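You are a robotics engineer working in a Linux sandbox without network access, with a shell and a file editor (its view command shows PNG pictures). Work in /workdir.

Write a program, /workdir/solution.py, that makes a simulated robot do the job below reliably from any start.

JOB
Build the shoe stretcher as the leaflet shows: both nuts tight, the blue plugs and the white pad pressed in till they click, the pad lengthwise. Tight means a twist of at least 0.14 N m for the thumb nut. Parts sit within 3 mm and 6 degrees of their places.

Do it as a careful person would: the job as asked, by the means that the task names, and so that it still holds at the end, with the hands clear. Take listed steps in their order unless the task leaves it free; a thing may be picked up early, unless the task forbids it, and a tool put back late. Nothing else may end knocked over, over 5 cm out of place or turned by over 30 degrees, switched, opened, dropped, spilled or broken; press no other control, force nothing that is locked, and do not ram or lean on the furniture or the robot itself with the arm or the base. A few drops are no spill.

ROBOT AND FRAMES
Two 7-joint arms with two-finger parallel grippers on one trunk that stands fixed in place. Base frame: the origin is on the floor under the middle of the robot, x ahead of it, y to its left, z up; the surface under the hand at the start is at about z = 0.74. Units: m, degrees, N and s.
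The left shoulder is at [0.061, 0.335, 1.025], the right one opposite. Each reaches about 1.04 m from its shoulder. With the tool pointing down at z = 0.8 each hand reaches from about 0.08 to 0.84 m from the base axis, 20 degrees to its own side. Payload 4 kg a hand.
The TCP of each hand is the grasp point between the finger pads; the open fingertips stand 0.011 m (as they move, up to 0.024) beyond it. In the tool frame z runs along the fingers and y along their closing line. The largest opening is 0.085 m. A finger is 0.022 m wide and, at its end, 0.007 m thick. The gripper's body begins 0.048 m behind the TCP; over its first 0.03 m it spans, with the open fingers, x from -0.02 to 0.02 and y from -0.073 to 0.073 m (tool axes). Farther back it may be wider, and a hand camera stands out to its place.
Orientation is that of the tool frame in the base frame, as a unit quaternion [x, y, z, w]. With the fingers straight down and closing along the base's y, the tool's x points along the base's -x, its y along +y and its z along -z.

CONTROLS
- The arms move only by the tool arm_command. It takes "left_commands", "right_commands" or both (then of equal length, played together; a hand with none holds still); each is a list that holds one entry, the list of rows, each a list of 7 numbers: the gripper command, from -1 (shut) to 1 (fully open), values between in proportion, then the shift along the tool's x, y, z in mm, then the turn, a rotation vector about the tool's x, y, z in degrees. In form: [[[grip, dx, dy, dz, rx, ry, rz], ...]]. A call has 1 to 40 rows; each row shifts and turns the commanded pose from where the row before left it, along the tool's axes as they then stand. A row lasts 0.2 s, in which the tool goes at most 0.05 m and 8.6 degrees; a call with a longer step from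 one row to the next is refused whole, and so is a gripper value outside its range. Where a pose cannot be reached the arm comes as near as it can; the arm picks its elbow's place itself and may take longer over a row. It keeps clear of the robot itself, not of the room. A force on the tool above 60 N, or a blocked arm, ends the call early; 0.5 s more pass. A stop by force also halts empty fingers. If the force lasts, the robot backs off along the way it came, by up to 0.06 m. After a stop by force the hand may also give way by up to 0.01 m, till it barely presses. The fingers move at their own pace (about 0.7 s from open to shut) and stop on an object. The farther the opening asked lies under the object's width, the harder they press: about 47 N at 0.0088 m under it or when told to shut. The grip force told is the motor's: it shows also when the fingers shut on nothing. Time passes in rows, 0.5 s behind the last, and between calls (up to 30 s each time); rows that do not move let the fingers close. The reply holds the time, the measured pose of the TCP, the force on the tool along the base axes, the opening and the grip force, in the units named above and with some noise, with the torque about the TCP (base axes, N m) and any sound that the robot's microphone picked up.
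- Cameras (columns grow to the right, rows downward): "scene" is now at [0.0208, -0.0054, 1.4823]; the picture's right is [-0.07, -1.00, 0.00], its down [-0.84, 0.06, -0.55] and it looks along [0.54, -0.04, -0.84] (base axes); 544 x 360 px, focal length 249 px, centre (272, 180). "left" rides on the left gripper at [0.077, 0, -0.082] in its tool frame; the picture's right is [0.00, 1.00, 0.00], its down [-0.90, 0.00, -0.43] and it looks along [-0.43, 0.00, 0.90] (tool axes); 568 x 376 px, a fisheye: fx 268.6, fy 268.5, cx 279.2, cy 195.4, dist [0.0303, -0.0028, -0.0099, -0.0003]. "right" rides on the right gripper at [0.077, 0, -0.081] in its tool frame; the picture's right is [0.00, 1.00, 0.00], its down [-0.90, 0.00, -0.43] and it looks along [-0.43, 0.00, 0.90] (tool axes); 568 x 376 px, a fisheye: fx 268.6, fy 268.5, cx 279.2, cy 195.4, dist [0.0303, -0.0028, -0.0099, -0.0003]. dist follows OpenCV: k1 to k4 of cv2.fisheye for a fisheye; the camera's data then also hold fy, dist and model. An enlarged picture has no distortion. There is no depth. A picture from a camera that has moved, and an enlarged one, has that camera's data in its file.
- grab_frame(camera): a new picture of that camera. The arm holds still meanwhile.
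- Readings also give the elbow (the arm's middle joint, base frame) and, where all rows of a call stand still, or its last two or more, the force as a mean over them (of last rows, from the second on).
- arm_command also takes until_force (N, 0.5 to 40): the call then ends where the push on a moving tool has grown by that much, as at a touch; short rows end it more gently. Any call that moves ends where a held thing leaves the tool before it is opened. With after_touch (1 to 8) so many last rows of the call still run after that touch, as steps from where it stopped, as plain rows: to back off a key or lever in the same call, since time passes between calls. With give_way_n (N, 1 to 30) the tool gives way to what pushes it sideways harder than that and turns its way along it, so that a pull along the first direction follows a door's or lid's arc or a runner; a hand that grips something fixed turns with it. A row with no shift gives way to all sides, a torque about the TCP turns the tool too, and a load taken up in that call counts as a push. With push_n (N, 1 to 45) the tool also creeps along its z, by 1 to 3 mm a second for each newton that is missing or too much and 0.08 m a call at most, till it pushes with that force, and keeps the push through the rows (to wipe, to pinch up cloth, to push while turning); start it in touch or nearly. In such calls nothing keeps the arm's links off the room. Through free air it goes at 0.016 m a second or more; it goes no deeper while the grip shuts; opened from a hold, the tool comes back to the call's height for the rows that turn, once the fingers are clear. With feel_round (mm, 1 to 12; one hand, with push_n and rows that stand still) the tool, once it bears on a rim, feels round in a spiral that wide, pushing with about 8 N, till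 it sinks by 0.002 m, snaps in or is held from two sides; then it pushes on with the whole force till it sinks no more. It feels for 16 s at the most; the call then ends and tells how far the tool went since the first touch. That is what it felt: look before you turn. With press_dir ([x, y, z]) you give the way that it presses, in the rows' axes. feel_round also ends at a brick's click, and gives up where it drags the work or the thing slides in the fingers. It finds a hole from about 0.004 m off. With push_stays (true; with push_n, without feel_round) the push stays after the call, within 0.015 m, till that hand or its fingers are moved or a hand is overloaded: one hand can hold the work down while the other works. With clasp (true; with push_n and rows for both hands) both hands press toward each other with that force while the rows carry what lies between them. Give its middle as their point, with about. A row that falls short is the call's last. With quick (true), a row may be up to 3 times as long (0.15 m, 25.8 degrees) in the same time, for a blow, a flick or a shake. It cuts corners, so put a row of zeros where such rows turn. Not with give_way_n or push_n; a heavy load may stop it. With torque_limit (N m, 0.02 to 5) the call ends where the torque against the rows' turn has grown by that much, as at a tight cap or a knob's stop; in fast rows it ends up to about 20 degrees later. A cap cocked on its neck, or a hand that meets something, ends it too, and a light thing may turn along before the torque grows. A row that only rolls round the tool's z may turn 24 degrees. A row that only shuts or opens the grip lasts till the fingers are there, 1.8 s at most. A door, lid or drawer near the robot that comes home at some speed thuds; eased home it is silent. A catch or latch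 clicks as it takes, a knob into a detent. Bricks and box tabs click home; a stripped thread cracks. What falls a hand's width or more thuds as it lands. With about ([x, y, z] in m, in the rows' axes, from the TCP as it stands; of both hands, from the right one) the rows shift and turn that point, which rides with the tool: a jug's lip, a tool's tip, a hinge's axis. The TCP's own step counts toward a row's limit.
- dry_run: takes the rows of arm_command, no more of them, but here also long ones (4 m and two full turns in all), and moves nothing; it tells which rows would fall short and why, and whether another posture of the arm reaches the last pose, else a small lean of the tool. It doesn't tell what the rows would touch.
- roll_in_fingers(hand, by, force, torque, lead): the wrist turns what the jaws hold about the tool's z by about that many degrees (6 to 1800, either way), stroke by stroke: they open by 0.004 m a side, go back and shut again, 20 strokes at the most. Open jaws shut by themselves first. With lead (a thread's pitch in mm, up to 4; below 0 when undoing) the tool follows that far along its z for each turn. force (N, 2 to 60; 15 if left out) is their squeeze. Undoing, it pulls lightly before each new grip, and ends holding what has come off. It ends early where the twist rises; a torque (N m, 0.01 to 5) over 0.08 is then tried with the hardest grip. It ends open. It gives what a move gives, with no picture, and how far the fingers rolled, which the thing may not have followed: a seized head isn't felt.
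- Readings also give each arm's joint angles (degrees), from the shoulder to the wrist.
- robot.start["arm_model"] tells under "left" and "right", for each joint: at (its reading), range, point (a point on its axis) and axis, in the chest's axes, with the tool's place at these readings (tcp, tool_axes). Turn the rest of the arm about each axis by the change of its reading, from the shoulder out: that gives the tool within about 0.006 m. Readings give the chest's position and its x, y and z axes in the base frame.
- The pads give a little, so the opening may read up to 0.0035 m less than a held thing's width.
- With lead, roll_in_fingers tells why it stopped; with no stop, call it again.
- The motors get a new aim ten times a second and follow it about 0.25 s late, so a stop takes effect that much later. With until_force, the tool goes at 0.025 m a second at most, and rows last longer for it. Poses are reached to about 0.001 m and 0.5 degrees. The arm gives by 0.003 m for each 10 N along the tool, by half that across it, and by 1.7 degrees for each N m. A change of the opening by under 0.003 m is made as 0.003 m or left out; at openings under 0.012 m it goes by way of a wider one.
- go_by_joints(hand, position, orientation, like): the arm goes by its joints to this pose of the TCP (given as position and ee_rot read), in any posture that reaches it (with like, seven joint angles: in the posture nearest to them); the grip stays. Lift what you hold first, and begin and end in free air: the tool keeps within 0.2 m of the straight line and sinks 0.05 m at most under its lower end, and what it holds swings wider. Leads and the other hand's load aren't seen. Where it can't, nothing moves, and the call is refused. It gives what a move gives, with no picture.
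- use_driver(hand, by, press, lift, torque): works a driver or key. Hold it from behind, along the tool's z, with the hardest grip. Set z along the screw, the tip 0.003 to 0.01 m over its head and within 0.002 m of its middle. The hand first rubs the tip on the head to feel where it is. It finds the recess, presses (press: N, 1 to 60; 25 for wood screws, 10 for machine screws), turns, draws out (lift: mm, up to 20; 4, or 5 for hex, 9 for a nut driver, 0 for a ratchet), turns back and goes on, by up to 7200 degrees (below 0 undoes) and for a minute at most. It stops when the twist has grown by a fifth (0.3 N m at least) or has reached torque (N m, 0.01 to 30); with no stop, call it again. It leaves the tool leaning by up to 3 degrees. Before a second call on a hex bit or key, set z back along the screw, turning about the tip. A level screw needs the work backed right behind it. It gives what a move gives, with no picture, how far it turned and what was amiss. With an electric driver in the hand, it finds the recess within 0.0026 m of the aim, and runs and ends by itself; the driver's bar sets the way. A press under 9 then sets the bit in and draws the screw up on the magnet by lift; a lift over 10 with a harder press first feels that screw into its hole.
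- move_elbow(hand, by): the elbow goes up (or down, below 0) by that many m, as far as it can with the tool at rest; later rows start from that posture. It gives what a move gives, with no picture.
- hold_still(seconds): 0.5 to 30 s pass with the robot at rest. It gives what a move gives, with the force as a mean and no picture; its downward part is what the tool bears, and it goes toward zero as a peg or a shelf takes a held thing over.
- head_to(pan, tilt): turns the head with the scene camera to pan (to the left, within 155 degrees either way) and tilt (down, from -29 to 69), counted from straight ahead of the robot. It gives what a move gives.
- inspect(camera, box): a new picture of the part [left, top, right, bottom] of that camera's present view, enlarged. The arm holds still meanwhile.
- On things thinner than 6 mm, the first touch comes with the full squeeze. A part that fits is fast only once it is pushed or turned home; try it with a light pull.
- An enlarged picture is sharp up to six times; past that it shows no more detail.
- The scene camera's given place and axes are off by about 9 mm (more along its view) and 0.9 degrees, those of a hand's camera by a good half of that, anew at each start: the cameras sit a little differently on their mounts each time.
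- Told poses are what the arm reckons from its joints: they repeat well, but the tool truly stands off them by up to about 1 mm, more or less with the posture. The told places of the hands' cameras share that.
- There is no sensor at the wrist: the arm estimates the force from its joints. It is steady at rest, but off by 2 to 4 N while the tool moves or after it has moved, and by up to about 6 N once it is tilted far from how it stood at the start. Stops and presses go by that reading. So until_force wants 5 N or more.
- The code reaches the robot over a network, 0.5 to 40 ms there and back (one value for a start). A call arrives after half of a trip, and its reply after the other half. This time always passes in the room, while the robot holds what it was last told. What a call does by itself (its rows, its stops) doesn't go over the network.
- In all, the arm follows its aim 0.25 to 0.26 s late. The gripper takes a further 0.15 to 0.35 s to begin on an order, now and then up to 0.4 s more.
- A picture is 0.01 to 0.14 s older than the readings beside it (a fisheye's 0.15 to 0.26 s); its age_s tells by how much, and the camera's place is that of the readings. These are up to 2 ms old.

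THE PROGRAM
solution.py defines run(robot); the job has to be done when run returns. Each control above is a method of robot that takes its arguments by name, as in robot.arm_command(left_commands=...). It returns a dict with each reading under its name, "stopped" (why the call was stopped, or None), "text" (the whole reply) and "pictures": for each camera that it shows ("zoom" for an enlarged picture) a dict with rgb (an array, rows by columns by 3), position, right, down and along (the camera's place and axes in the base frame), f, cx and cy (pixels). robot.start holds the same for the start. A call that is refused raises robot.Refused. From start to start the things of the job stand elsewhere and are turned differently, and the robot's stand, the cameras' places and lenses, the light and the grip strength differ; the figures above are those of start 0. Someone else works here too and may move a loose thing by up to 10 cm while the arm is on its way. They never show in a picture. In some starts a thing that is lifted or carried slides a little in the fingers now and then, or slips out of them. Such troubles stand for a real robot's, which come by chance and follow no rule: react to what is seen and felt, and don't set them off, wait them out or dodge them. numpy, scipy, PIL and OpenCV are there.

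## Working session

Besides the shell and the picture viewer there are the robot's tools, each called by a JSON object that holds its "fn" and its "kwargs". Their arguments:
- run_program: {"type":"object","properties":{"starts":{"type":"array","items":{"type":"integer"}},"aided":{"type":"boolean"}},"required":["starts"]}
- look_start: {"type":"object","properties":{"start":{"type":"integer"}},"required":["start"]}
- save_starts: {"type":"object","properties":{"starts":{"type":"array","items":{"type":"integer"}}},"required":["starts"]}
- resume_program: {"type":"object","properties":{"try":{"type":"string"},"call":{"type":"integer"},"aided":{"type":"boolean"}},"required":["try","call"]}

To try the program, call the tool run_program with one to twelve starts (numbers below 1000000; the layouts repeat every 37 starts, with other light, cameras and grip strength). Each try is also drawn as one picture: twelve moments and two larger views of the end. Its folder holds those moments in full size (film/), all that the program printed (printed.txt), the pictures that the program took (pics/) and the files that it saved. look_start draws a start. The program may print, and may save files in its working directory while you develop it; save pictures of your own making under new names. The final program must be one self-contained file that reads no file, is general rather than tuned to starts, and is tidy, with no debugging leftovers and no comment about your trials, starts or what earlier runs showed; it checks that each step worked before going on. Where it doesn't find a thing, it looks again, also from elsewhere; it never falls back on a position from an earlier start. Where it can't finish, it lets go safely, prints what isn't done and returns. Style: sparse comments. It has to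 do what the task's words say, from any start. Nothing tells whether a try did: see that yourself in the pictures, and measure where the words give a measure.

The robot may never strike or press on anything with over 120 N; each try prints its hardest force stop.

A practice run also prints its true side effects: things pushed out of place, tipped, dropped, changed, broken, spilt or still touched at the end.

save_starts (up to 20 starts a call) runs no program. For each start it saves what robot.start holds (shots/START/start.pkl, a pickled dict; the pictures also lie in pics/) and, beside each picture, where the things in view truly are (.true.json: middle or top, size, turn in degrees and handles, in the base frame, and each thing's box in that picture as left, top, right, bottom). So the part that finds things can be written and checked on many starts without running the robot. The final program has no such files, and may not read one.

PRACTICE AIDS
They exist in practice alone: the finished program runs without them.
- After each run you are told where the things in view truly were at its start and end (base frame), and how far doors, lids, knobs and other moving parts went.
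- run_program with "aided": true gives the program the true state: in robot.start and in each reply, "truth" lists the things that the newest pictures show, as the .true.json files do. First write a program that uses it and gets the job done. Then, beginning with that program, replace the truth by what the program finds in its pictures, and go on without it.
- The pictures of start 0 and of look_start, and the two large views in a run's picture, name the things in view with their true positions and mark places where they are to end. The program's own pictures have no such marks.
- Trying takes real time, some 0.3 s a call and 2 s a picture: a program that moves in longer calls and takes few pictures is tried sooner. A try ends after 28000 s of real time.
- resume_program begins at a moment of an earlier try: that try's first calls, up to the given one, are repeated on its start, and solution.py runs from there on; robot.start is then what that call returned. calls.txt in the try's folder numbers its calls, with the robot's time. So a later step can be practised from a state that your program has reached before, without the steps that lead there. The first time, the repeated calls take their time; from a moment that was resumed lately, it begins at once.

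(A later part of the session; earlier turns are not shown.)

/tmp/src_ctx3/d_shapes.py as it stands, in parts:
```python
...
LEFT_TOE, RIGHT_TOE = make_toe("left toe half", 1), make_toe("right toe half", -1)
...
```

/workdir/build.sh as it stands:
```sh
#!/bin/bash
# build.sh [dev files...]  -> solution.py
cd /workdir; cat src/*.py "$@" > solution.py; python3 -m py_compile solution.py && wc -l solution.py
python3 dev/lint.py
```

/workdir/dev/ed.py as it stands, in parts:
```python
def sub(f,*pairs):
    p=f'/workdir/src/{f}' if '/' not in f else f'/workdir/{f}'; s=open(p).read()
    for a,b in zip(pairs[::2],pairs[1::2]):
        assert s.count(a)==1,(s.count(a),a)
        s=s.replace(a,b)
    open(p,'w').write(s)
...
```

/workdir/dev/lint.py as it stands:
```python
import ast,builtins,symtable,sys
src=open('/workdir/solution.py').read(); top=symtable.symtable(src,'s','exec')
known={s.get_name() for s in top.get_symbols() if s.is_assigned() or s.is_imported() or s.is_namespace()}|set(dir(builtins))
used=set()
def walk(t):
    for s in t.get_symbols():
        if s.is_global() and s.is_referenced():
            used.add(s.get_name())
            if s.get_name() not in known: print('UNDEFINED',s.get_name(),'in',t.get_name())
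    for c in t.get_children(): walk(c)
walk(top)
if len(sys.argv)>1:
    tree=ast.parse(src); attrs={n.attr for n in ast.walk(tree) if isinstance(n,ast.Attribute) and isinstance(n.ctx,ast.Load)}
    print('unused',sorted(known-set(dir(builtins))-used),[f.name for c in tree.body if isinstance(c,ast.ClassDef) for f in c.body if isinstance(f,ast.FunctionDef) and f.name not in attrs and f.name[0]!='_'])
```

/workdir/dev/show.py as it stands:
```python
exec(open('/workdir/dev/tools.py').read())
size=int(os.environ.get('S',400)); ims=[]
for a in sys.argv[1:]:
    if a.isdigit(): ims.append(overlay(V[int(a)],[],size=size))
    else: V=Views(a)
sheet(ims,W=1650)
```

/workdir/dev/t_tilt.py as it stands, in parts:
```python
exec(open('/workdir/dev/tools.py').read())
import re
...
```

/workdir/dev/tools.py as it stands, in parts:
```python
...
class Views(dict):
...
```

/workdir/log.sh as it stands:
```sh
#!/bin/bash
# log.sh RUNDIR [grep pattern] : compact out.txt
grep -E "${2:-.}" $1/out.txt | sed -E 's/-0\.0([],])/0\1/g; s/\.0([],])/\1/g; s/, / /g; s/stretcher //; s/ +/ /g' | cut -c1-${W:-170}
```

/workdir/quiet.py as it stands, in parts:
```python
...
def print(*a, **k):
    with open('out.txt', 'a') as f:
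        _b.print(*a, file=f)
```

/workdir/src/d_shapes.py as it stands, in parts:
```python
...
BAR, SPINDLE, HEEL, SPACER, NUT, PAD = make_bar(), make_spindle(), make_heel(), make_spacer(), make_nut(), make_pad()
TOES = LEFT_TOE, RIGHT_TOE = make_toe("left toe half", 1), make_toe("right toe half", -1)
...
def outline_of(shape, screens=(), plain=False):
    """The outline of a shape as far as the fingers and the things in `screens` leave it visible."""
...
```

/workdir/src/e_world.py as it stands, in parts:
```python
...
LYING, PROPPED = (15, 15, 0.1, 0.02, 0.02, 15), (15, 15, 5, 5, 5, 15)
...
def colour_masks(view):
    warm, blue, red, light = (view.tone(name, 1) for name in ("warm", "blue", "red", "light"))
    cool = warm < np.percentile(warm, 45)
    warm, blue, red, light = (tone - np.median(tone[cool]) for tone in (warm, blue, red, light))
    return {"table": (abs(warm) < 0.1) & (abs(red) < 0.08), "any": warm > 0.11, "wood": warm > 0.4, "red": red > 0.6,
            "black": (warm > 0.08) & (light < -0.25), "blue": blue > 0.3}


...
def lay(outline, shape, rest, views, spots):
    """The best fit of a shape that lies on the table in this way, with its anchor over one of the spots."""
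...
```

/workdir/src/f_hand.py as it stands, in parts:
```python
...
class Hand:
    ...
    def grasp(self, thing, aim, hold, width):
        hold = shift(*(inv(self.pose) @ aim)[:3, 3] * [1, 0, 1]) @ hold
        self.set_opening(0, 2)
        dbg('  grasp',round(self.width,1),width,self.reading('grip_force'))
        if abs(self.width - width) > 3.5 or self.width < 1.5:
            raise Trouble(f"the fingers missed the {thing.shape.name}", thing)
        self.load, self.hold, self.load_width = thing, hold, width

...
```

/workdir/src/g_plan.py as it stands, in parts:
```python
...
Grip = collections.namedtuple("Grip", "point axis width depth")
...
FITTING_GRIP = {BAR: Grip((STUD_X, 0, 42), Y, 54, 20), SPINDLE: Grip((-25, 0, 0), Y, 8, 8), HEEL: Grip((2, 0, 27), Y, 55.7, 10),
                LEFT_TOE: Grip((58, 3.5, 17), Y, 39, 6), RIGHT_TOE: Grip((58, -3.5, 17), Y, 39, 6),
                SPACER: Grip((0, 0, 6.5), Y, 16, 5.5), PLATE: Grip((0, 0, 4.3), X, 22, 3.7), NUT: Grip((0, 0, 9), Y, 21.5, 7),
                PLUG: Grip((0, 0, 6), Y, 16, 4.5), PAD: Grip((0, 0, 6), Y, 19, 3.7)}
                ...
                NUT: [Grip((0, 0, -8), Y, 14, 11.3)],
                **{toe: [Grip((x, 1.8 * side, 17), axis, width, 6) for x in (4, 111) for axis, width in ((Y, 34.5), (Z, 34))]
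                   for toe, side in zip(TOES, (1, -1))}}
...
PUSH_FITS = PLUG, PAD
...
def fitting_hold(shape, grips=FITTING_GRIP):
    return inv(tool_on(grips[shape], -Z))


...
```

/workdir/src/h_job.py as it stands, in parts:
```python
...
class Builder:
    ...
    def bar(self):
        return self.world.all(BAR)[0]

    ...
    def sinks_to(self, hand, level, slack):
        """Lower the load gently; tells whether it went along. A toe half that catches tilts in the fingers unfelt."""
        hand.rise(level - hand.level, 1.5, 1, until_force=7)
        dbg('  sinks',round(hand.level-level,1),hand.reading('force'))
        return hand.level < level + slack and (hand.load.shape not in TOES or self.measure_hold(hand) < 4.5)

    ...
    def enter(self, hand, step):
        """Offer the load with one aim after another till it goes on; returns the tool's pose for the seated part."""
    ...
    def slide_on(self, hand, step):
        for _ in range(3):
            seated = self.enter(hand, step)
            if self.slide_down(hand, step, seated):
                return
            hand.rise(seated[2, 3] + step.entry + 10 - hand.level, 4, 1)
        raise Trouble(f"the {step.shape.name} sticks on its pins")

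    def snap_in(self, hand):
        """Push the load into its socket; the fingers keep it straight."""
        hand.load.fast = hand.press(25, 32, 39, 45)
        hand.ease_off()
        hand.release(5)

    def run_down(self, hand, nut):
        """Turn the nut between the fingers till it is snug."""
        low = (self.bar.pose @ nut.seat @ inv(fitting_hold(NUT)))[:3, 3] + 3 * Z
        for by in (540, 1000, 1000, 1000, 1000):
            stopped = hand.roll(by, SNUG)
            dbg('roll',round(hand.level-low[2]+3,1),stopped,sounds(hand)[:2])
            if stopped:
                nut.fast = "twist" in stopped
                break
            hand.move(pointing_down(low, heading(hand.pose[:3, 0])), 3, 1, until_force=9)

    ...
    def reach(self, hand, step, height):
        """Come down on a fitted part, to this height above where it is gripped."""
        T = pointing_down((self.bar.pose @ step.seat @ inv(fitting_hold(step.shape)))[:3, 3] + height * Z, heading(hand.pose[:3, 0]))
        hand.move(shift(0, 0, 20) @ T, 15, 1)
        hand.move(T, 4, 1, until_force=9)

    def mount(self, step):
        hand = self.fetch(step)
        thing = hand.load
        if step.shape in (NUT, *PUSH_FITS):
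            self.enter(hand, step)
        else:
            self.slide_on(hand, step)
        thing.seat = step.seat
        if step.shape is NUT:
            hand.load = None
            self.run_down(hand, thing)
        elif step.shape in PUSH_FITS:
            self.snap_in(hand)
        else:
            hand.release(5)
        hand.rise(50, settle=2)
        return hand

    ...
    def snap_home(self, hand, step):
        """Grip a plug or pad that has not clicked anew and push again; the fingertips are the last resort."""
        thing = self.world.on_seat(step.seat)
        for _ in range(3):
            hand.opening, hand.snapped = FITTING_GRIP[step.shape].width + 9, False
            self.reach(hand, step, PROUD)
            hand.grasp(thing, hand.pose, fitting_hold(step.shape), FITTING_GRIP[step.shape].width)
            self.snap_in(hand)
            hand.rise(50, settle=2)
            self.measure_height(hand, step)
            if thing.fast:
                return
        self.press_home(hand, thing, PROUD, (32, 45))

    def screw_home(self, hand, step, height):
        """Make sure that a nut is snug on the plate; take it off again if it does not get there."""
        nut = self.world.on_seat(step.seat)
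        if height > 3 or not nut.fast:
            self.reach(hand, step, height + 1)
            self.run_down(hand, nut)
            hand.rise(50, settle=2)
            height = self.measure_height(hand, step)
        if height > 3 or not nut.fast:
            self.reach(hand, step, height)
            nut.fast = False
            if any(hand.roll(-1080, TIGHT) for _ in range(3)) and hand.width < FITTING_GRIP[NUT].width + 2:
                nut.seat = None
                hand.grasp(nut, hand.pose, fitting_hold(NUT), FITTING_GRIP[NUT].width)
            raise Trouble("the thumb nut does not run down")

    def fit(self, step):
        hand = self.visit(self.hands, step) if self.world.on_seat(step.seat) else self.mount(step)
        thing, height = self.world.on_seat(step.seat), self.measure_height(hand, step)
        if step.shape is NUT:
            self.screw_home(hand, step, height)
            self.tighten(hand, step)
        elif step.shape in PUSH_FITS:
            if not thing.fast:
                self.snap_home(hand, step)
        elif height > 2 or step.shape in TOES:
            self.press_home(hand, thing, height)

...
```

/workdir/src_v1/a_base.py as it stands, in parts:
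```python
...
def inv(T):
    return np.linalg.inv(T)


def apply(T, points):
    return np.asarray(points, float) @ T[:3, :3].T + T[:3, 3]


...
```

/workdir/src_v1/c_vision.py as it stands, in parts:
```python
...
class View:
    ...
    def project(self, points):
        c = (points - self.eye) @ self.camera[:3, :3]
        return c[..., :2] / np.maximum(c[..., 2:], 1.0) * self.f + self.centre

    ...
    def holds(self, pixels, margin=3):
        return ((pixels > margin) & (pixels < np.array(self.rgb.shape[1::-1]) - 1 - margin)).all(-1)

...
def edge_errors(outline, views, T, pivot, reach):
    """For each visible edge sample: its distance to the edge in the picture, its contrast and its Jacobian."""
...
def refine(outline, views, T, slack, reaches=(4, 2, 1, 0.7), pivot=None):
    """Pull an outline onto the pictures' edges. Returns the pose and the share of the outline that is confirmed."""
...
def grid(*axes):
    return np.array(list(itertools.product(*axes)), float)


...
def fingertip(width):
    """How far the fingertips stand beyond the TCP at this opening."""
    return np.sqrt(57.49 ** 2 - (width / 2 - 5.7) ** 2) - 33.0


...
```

```bash
cd /workdir && ./log.sh runs/041_start7 | grep -v 'travel\|as thought' | sed 's/ toe half//; s/link //' | awk '/checkpoint 2 /,/^pick right left.*fit/' | cut -c1-130; ./log.sh runs/041_start7 | grep -v 'travel\|as thought' | sed 's/link //'| awk '/^pick left plate.*fit/,/TROUBLE 3/' | grep -v 'confirm [pit][rnh]' | cut -c1-130; sed -n 45,92p dev/mock.py | cut -c1-220
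```

```text
== checkpoint 2 call 101 128s
!! TROUBLE 1 no grasp reaches the left 101
confirm right 1 [0.1 -0.6 0 0 0 0.1] 0.75
confirm instep pad 1 [0 0.1 -0.1 0 0 0.1] 1.0
confirm thumb nut 2 [0 0 0 0 0 0] 0.91
confirm pressure plug 2 [0.2 0.2 0 0 0 -0.6] 1.0
searched; missing []
pick-push right [ 644.13 -182.23 764.11] [0 -70.8 0.1 0 -0.1 0.1] None
!! TROUBLE 2 no grasp reaches the left 109
confirm right 3 [0 0.6 0 0 0 -0.3] 0.78
confirm instep pad 3 [0.1 -0.4 0.2 0 0 -0.4] 1.0
confirm pressure plug 4 [-0.6 -0.3 0 0 0 0.9] 0.98
searched; missing []
confirm left 5 [-1.5 -2.2 7.1 1.1 0 1.1] 0.75
pick right left [ 643.36 -348.76 766.84] lean 1.0 pass 14 [0.1 -0.4 0.3 -0.1 0.1 0.3] None
 grasp 34.1 34 47.0
hold left 6 kept [-0.1 -0.4 0 0 0 2.3] 0.88 slid [-2 0 4.1 0 6.2 0.5] 0.93
pass 7 [0.8 -3.5 0 -0.2 0.1 4.7] 0.35 [ 0. 0. -1.] [-0.1 -1. -0. ]
!! TROUBLE 3 the left has turned in the fingers 126
hold left 8 kept [0.4 -0.3 0 0 0 0.7] 0.93 slid [-1.3 0.1 4.3 0 7 -1.4] 1.0
searched; missing []
confirm left 9 [-2.7 3.9 -4.4 -1.3 0.5 2.1] 0.8
pick left left [507.98 -86.1 762.28] lean 1.0 pass 14 [0.2 -0.1 -0.7 0.2 -0.2 0] None
 grasp 0.0 34 37.7
!! TROUBLE 4 the fingers missed the left 142
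find_work 10 [-1 -1.8 0 0 0 -0.1] 0.75
confirm right 10 [-1.5 0.7 0 0 0 -0.1] 0.93
confirm instep pad 10 [-2.5 0 0.1 0 0 1.1] 0.98
confirm thumb nut 10 [-3.4 0.3 0.1 0 0 0.1] 0.93
searched; missing []
confirm left 12 [0.7 -2.1 1.8 0.9 1.1 0.2] 0.8
pick left left [564.65 -44.58 761.59] lean 1.0 pass 14 [0.1 0.3 -0.1 -0.2 -0.2 0.3] None
 grasp 34.1 34 46.0
hold left 13 kept [2.5 0 0 0 0 1.1] 0.71 slid [-2.7 -0.2 3.9 -0.1 1.2 0.6] 0.97
pass 14 [4.6 -1.8 -0.4 -0.2 0 -2] 0.97 [-0.4 -0.8 -0.4] [ 0.2 0.4 -0.9]
 grasp 38.7 39 47.0
both 38.699999999999996 34.1 [-1.8 -2.2 -0.4] [-0.5 0.4 -0.6 0.1 -0.1 -0.3]
hold left 15 kept [0.3 0 0 0 0.1 0] 1.0 slid [0.2 0.1 0.5 -0.1 0.3 0] 1.0
confirm left 16 [0.8 0.3 -0.7 0.2 -0.1 0.1] 1.0
pick right left [511.09 -89.26 757.09] lean 0.0 fit 14 [-0.1 -0.3 -0.4 0.1 0.1 0] None
pick left plate [658.43 331.3 742.42] lean 0.0 fit 14 [-0.3 1.1 0.3 0.3 -0.1 0] None
 grasp 22.0 22 46.8
hold plate 44 kept [1.3 0 0.5 0 0 0] 1.0 slid [0.7 0 1.7 0 -0.9 0.1] 1.0
work 45 [-0.7 -1.4 0 0 0 -0.7] 0.95
aimed (0 0) [0.65 0. ]
 >> STOP left 336 stopped in row 22 (left hand): the held thing left the tool; the commanded pose is now the measured one
!! TROUBLE 1 the plate slipped out of the fingers 336
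find_work 46 [-1.2 -9.7 0 0 0 0] 0.65
searched; missing []
confirm plate 48 [1.9 7.2 0 0 0 -0.6] 0.75
!! TROUBLE 2 the plate is hemmed in 344
find_work 49 [0.1 0.3 0 0 0 -0.2] 0.71
find_work 53 [1.3 -0.2 0 0 0 0.2] 0.63
searched; missing ['plate']
!! TROUBLE 3 the plate was not found 369
    def let_go(s,h):
        t,_=s.held[h]; s.held[h]=None
        if any(v and v[0] is t for v in s.held.values()): return
        bar=[o for o in s.things if o.shape is BAR][0]
        for st in STEPS:
            G=bar.pose@st.seat
            if st.shape is t.shape and np.linalg.norm((G-t.pose)[:2,3])<2 and t.pose[2,2]>.99: t.pose[:3,3]=G[:3,3]; t.seat=st.seat; return
        rest=min(t.shape.rests[-1 if t.shape is SPINDLE else 0:],key=lambda r:angle(r[2,:3],t.pose[2,:3]))
        t.pose=nudged(t.pose,np.append([0,0,0],rotvec(swing(t.pose[:3,:3]@rest[2,:3],Z))),t.centre); t.pose[2,3]=TABLE+rest[2,3]
        tree=cKDTree(np.concatenate([o.cloud[:,:2] for o in s.things if o is not t])); P=t.pose
        for k in range(300):
            if tree.query(t.cloud[::3,:2])[0].min()>3: break
            t.pose=shift(*s.rng.normal(0,3+k/2,2))@P
    def grip(s,h,w):
        if s.held[h]:
            if w>s.w[h]: s.let_go(h); s.w[h]=w
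            return
        if w<s.w[h]:
            for t in s.things:
                if np.linalg.norm(t.centre-s.T[h][:3,3])>t.shape.radius+60 or t.shape in FIXTURES: continue
                p=apply(inv(s.T[h]),t.cloud if t.shape is not SPINDLE else apply(t.pose,grid(range(-100,140,3),(-4,4),[0]))); tip=fingertip(w+9); p=p[(abs(p[:,0])<11)&(p[:,2]<tip)&(p[:,2]>tip-37)&(abs(p[:,1])<s.w[h]/2+1)
                if len(p) and np.ptp(p[:,1])>w:
                    s.w[h]=np.ptp(p[:,1]); s.held[h]=(t,shift(0,-(p[:,1].max()+p[:,1].min())/2)@inv(s.T[h])@t.pose)
                    H=s.held[h][1]; a=H[1,:3].copy()
                    if len(t.shape.spins)>2 and abs(a[2])<.5: a[2]=0
                    else: a=np.where(abs(a)==abs(a).max(),a,0)
                    s.held[h]=(t,nudged(H,np.append([0,0,0],rotvec(swing(H[:3,:3]@a,Y))),np.array([0,0,tip-6]))); return
        s.w[h]=min(w,OPEN) if w<84.9 else OPEN
    def arm_command(s,left_commands=None,right_commands=None,**o):
        s.n+=1; h='left' if left_commands else 'right'; rows=(left_commands or right_commands)[0]
        assert 0<len(rows)<=40
        for r in rows:
            s.rows+=1
            assert np.linalg.norm(r[1:4])<=50 and np.linalg.norm(r[4:])<=(8.6 if np.linalg.norm(r[1:6])>1e-6 else 24),r
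            s.grip(h,42.5*(r[0]+1)); T=s.T[h]@shift(*r[1:4])@turn(r[4:])
            if strain(h,T)==np.inf and s.n>4: s.note(f'unreachable {h} call {s.n}')
            else: s.q[h]=best_posture(h,T)
            s.T[h]=T
            if s.held[h]: s.held[h][0].pose=T@s.held[h][1]
            for t in s.things:
                if not any(v and v[0] is t for v in s.held.values()) and np.linalg.norm(t.centre-T[:3,3])<t.shape.radius+250 and t.shape not in (PLUG,PAD) and box_gaps(shift(0,0,2.5)@T,s.w[h],t.cloud).min()<=0: s.note(f'
            if s.held[h] and np.linalg.norm(r[1:4])>5 and s.rng.random()<s.drop:
                s.note(f'dropped {s.held[h][0].shape.name}'); s.let_go(h); s.w[h]=42.5*(r[0]+1); return s.reply('the held thing left the tool')
        return s.reply(text='heard: snap' if o.get('push_n',0)>10 or o.get('until_force',0)>20 else '')
    def roll_in_fingers(s,hand,**o):
        s.n+=1
        if s.held[hand]: s.T[hand]=shift(0,0,-9)@s.T[hand]; s.let_go(hand)
        s.w[hand]=30; return s.reply('the twist rose')
```

```bash
cd /workdir
S=400 python3 dev/show.py runs/041_start7 3 5 7 9 10 12 14 48
```

```text
(no output)
```

View /workdir/v/a.png

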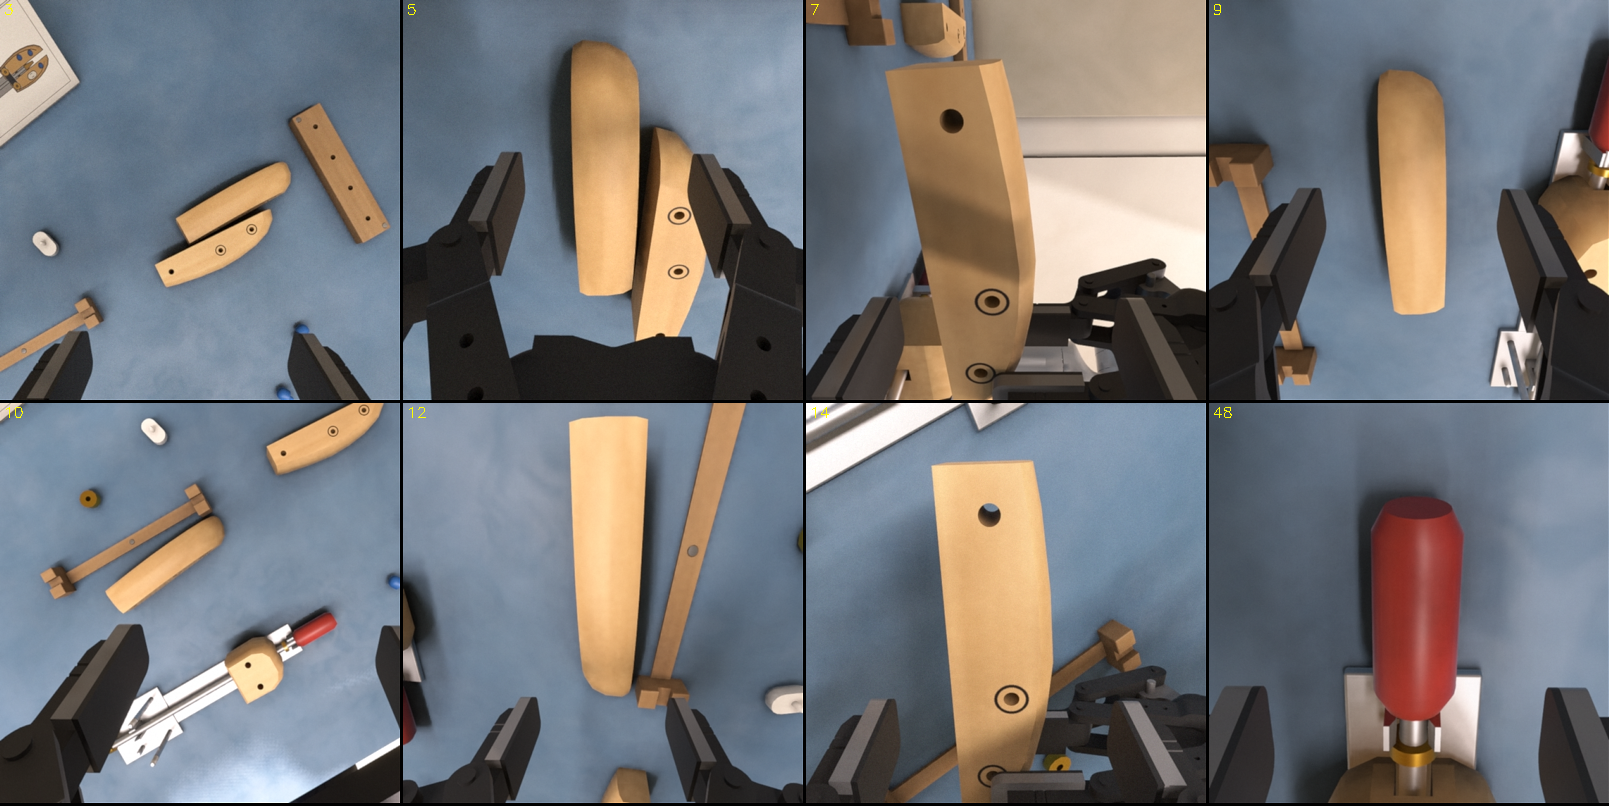

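```bash
cd /workdir && cat > /tmp/t.py <<'E'
exec(open('/workdir/dev/tools.py').read())
V=Views('runs/041_start7'); sh=LEFT_TOE; o=outline_of(sh)
for n in (9,12):
    v=V[n]; spot=v.m['target']*[1,1,0]+[0,0,759.5]
    T,s=lay(o,sh,sh.rests[1],[v],spot+grid(range(-7,8),range(-7,8),[0])*1.5)
    T,s=refine(o,[v],T,LYING)
    e,c,sc,_=edge_errors(o,[v],T,T[:3,3],3)
    P=np.concatenate([g[v.holds(v.project(apply(T,g[:,0])))] for _,g in o(v,T)])[:,0]
    print(n,round(s,2),apply(inv(T),v.eye).round())
    k=np.lexsort((P[:,0],P[:,2]>17))
    print(' '.join(f'({p[0]:.0f},{p[1]:.0f},{p[2]:.0f}){x:.1f}' for p,x in zip(P[k][::2],e[k][::2])))
E
python3 /tmp/t.py
```

```text
9 0.79 [192. 148.  22.]
(-14,13,2)-0.1 (-14,14,9)0.2 (1,15,0)0.2 (25,18,0)0.1 (37,19,0)0.1 (52,20,0)0.5 (67,20,0)0.8 (81,19,0)0.8 (90,17,0)0.6 (100,15,0)0.7 (109,13,0)0.6 (119,10,0)0.9 (129,4,0)0.6 (137,-3,0)0.7 (145,-16,17)0.0 (145,-16,12)0.0 (-14,13,26)0.1 (-14,11,31)0.1 (-0,12,34)0.2 (20,15,34)0.2 (36,16,34)0.1 (57,17,34)0.2 (70,16,34)0.2 (79,14,34)0.2 (90,12,34)0.2 (99,10,34)0.0 (109,6,34)0.2 (120,-1,34)0.0 (125,-7,34)0.0 (131,-16,32)0.1 (140,-16,26)0.1
12 0.66 [ 34. 140.  16.]
(-14,13,2)0.0 (-14,14,9)0.1 (-6,13,0)0.2 (5,15,0)0.6 (17,17,0)0.9 (29,19,0)0.9 (39,19,0)0.9 (49,20,0)0.9 (59,20,0)1.1 (69,20,0)1.1 (79,19,0)1.0 (92,17,0)1.1 (105,14,0)0.9 (115,11,0)1.3 (141,-4,17)0.6 (141,-4,11)0.7 (-14,14,19)0.0 (-14,14,20)0.0 (-10,10,34)0.2 (0,12,34)0.2 (10,13,34)0.3 (20,15,34)0.0 (28,16,34)0.0 (38,16,34)0.1 (48,17,34)0.1 (57,17,34)0.0 (68,16,34)0.1 (79,14,34)0.1 (91,12,34)0.1 (105,8,34)-0.1 (121,-3,34)0.1 (132,-5,30)0.3 (139,-4,22)0.3
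```

```bash
cd /workdir && python3 - <<'E'
import sys; sys.path.insert(0,'dev')
from ed import *
sub('g_plan.py','''[Grip((x, 1.8 * side, 17), axis, width, 6) for x in (4, 111) for axis, width in ((Y, 34.5), (Z, 34))]''',
'''[Grip((x, y * side, 17), axis, 34.3, 9) for x in (4, 111) for axis, y in ((Y, 1.3), (Z, -4))]''')
sub('e_world.py','"black": (warm > 0.08) & (light < -0.25),','"black": (warm > 0.08) & (light < -0.25) & (red < 0.55),')
sub('h_job.py','''        if step.shape in (NUT, *PUSH_FITS):
            self.enter(hand, step)
        else:
            self.slide_on(hand, step)
        thing.seat = step.seat
''','''        try:
            (self.enter if step.shape in (NUT, *PUSH_FITS) else self.slide_on)(hand, step)
        except Trouble as trouble:
            # A part that slips out right over its pins may have fallen into place.
            miss = (thing.pose - self.bar.pose @ step.seat)[:3, 3]
            if trouble.lost is thing and np.linalg.norm(miss[:2]) < 6 and miss[2] < step.entry + 35:
                thing.seat = step.seat
            raise
        thing.seat = step.seat
''',
'        elif height > 2 or step.shape in TOES:','        elif height > 2 or step.shape in TOES or self.attempt > 1:',
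'''            hand.grasp(thing, hand.pose, fitting_hold(step.shape), FITTING_GRIP[step.shape].width)
            self.snap_in(hand)
''','''            self.regrip(hand, thing)
            self.snap_in(hand)
''',
'''            self.reach(hand, step, height + 1)
            self.run_down(hand, nut)
''','''            self.reach(hand, step, height + 1)
            self.regrip(hand, nut)
            self.run_down(hand)
''',
'''            hand.load = None
            self.run_down(hand, thing)
''','''            self.run_down(hand)
''',
'''    def run_down(self, hand, nut):
        """Turn the nut between the fingers till it is snug."""
''','''    def run_down(self, hand):
        """Turn the nut between the fingers till it is snug."""
        nut, hand.load = hand.load, None
''',
'''    def mount(self, step):''','''    def regrip(self, hand, thing):
        """Shut the fingers on a fitted part, which no longer counts as fitted if they miss it."""
        seat, thing.seat = thing.seat, None
        hand.grasp(thing, hand.pose, fitting_hold(thing.shape), FITTING_GRIP[thing.shape].width)
        thing.seat = seat

    def mount(self, step):''')
sub('dev/mock.py','tip=fingertip(w+9)','tip=fingertip(max(s.w[h]-14,w))')
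E
head -c 1500 /tmp/mock.txt; tail -22 dev/mock.py | cut -c1-200
```

```text
    ~~~~~~~~~~~~~~^^^^^^^^^^^^^^^^^^
  File "/workdir/solution.py", line 1552, in put_aside
    self.put_down(hand, resting_places(self.world, hand.load, takers, rest))
    ~~~~~~~~~~~~~^^^^^^^^^^^^^^^^^^^^^^^^^^^^^^^^^^^^^^^^^^^^^^^^^^^^^^^^^^^
  File "/workdir/solution.py", line 1541, in put_down
    raise Trouble(f"there is no place for the {thing.shape.name}")
Trouble: there is no place for the left toe half

0 64s calls 31 rows 277 pics 14 fitted 0 []
    ~~~~~~~~~~~~~~^^^^^^^^^^^^^^^^^^
  File "/workdir/solution.py", line 1552, in put_aside
    self.put_down(hand, resting_places(self.world, hand.load, takers, rest))
    ~~~~~~~~~~~~~^^^^^^^^^^^^^^^^^^^^^^^^^^^^^^^^^^^^^^^^^^^^^^^^^^^^^^^^^^^
  File "/workdir/solution.py", line 1541, in put_down
    raise Trouble(f"there is no place for the {thing.shape.name}")
Trouble: there is no place for the left toe half

1 44s calls 19 rows 177 pics 6 fitted 0 []
    ~~~~~~~~~~~~~~^^^^^^^^^^^^^^^^^^
  File "/workdir/solution.py", line 1552, in put_aside
    self.put_down(hand, resting_places(self.world, hand.load, takers, rest))
    ~~~~~~~~~~~~~^^^^^^^^^^^^^^^^^^^^^^^^^^^^^^^^^^^^^^^^^^^^^^^^^^^^^^^^^^^
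  File "/workdir/solution.py", line 1541, in put_down
    raise Trouble(f"there is no place for the {thing.shape.name}")
Trouble: there is no place for the left toe half

2 67s calls 46 rows 345 pics 9 fitted 0 []
    ~~~~~~~~~~~~~~^^^^^^^^^^^^^^^^^^
  File "/workdir/solution.py", line 1552, in put_aside
    self.put_down(hand, res            if ((P-v.eye)@v.camera[:3,2]).max()>5: cv2.fillConvexPoly(im,cv2.convexHull((np.clip(v.project(P),-3e4,3e4)*16).round().astype(np.int32)),col,cv2.LINE_8,4)
        g=v.on_plane(np.stack(np.meshgrid(np.arange(568),np.arange(568)),-1),TABLE); im[(g[...,0]>s.near)&(abs(g[...,1])<700)]=(100,120,138)
        items=[]
        for t in s.things:
            for k,so in enumerate(t.shape.solids):
                col=COL[t.shape] if t.shape is not SPINDLE else (COL[SPINDLE],COL[NUT],(120,115,110),COL[NUT])[k]
                items.append((t.corners[:,2].min()+1e-3*k,apply(t.pose,so.corners),col))
            for tone,e,facing in t.shape.marks:
                if tone=='edge': items.append((apply(t.pose,e[:,0])[0,2]-12,apply(t.pose,e[:,0]),(255,255,255)))
                if tone=='dark' and (v.eye-t.centre)@(t.pose[:3,:3]@facing)>0: items.append((t.corners[:,2].min()+.1,apply(t.pose,e[:,0]),(90,60,35) if len(e)==20 else (35,22,12)))
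        for _,P,col in sorted(items,key=lambda i:i[0]): fill(P,col)
        for b in gripper_boxes(s.w[camera])[:10]: fill(apply(s.T[camera],grid(*b.T)),(30,28,26))
        pic['rgb']=np.clip(cv2.GaussianBlur(im,(0,0),.8)+s.rng.normal(0,1.5,(568,568,1)),0,255).astype(np.uint8)
        if os.environ.get('PICS'): cv2.imwrite(f'{s.pics:03d}.png',pic['rgb'][...,::-1])
        return dict(pictures=dict(zoom=pic))
Hand.find_mount=lambda self:True
if __name__=='__main__':
    for seed in map(int,sys.argv[1:]):
        d=f'/tmp/mock/{seed}'; os.system(f'rm -rf {d}; mkdir -p {d}'); os.chdir(d); m=Mock(seed); t=time.time(); _CALLS[0]=_N[0]=0
        try: run(m)
        except Exception: print(''.join(traceback.format_exc().splitlines(True)[-7:]))
        print(seed,f'{time.time()-t:.0f}s calls',m.n,'rows',m.rows,'pics',m.pics,'fitted',sum(t.seat is not None for t in m.things),m.notes[:8],flush=True)
```

```bash
cd /workdir && ./build.sh dev/rec.py && wc -l src/*.py solution.py
```

```text
2017 solution.py
    84 src/a_base.py
    66 src/b_kin.py
   176 src/c_vision.py
   234 src/d_shapes.py
   239 src/e_world.py
   203 src/f_hand.py
   315 src/g_plan.py
   636 src/h_job.py
  2017 solution.py
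  3970 total
```

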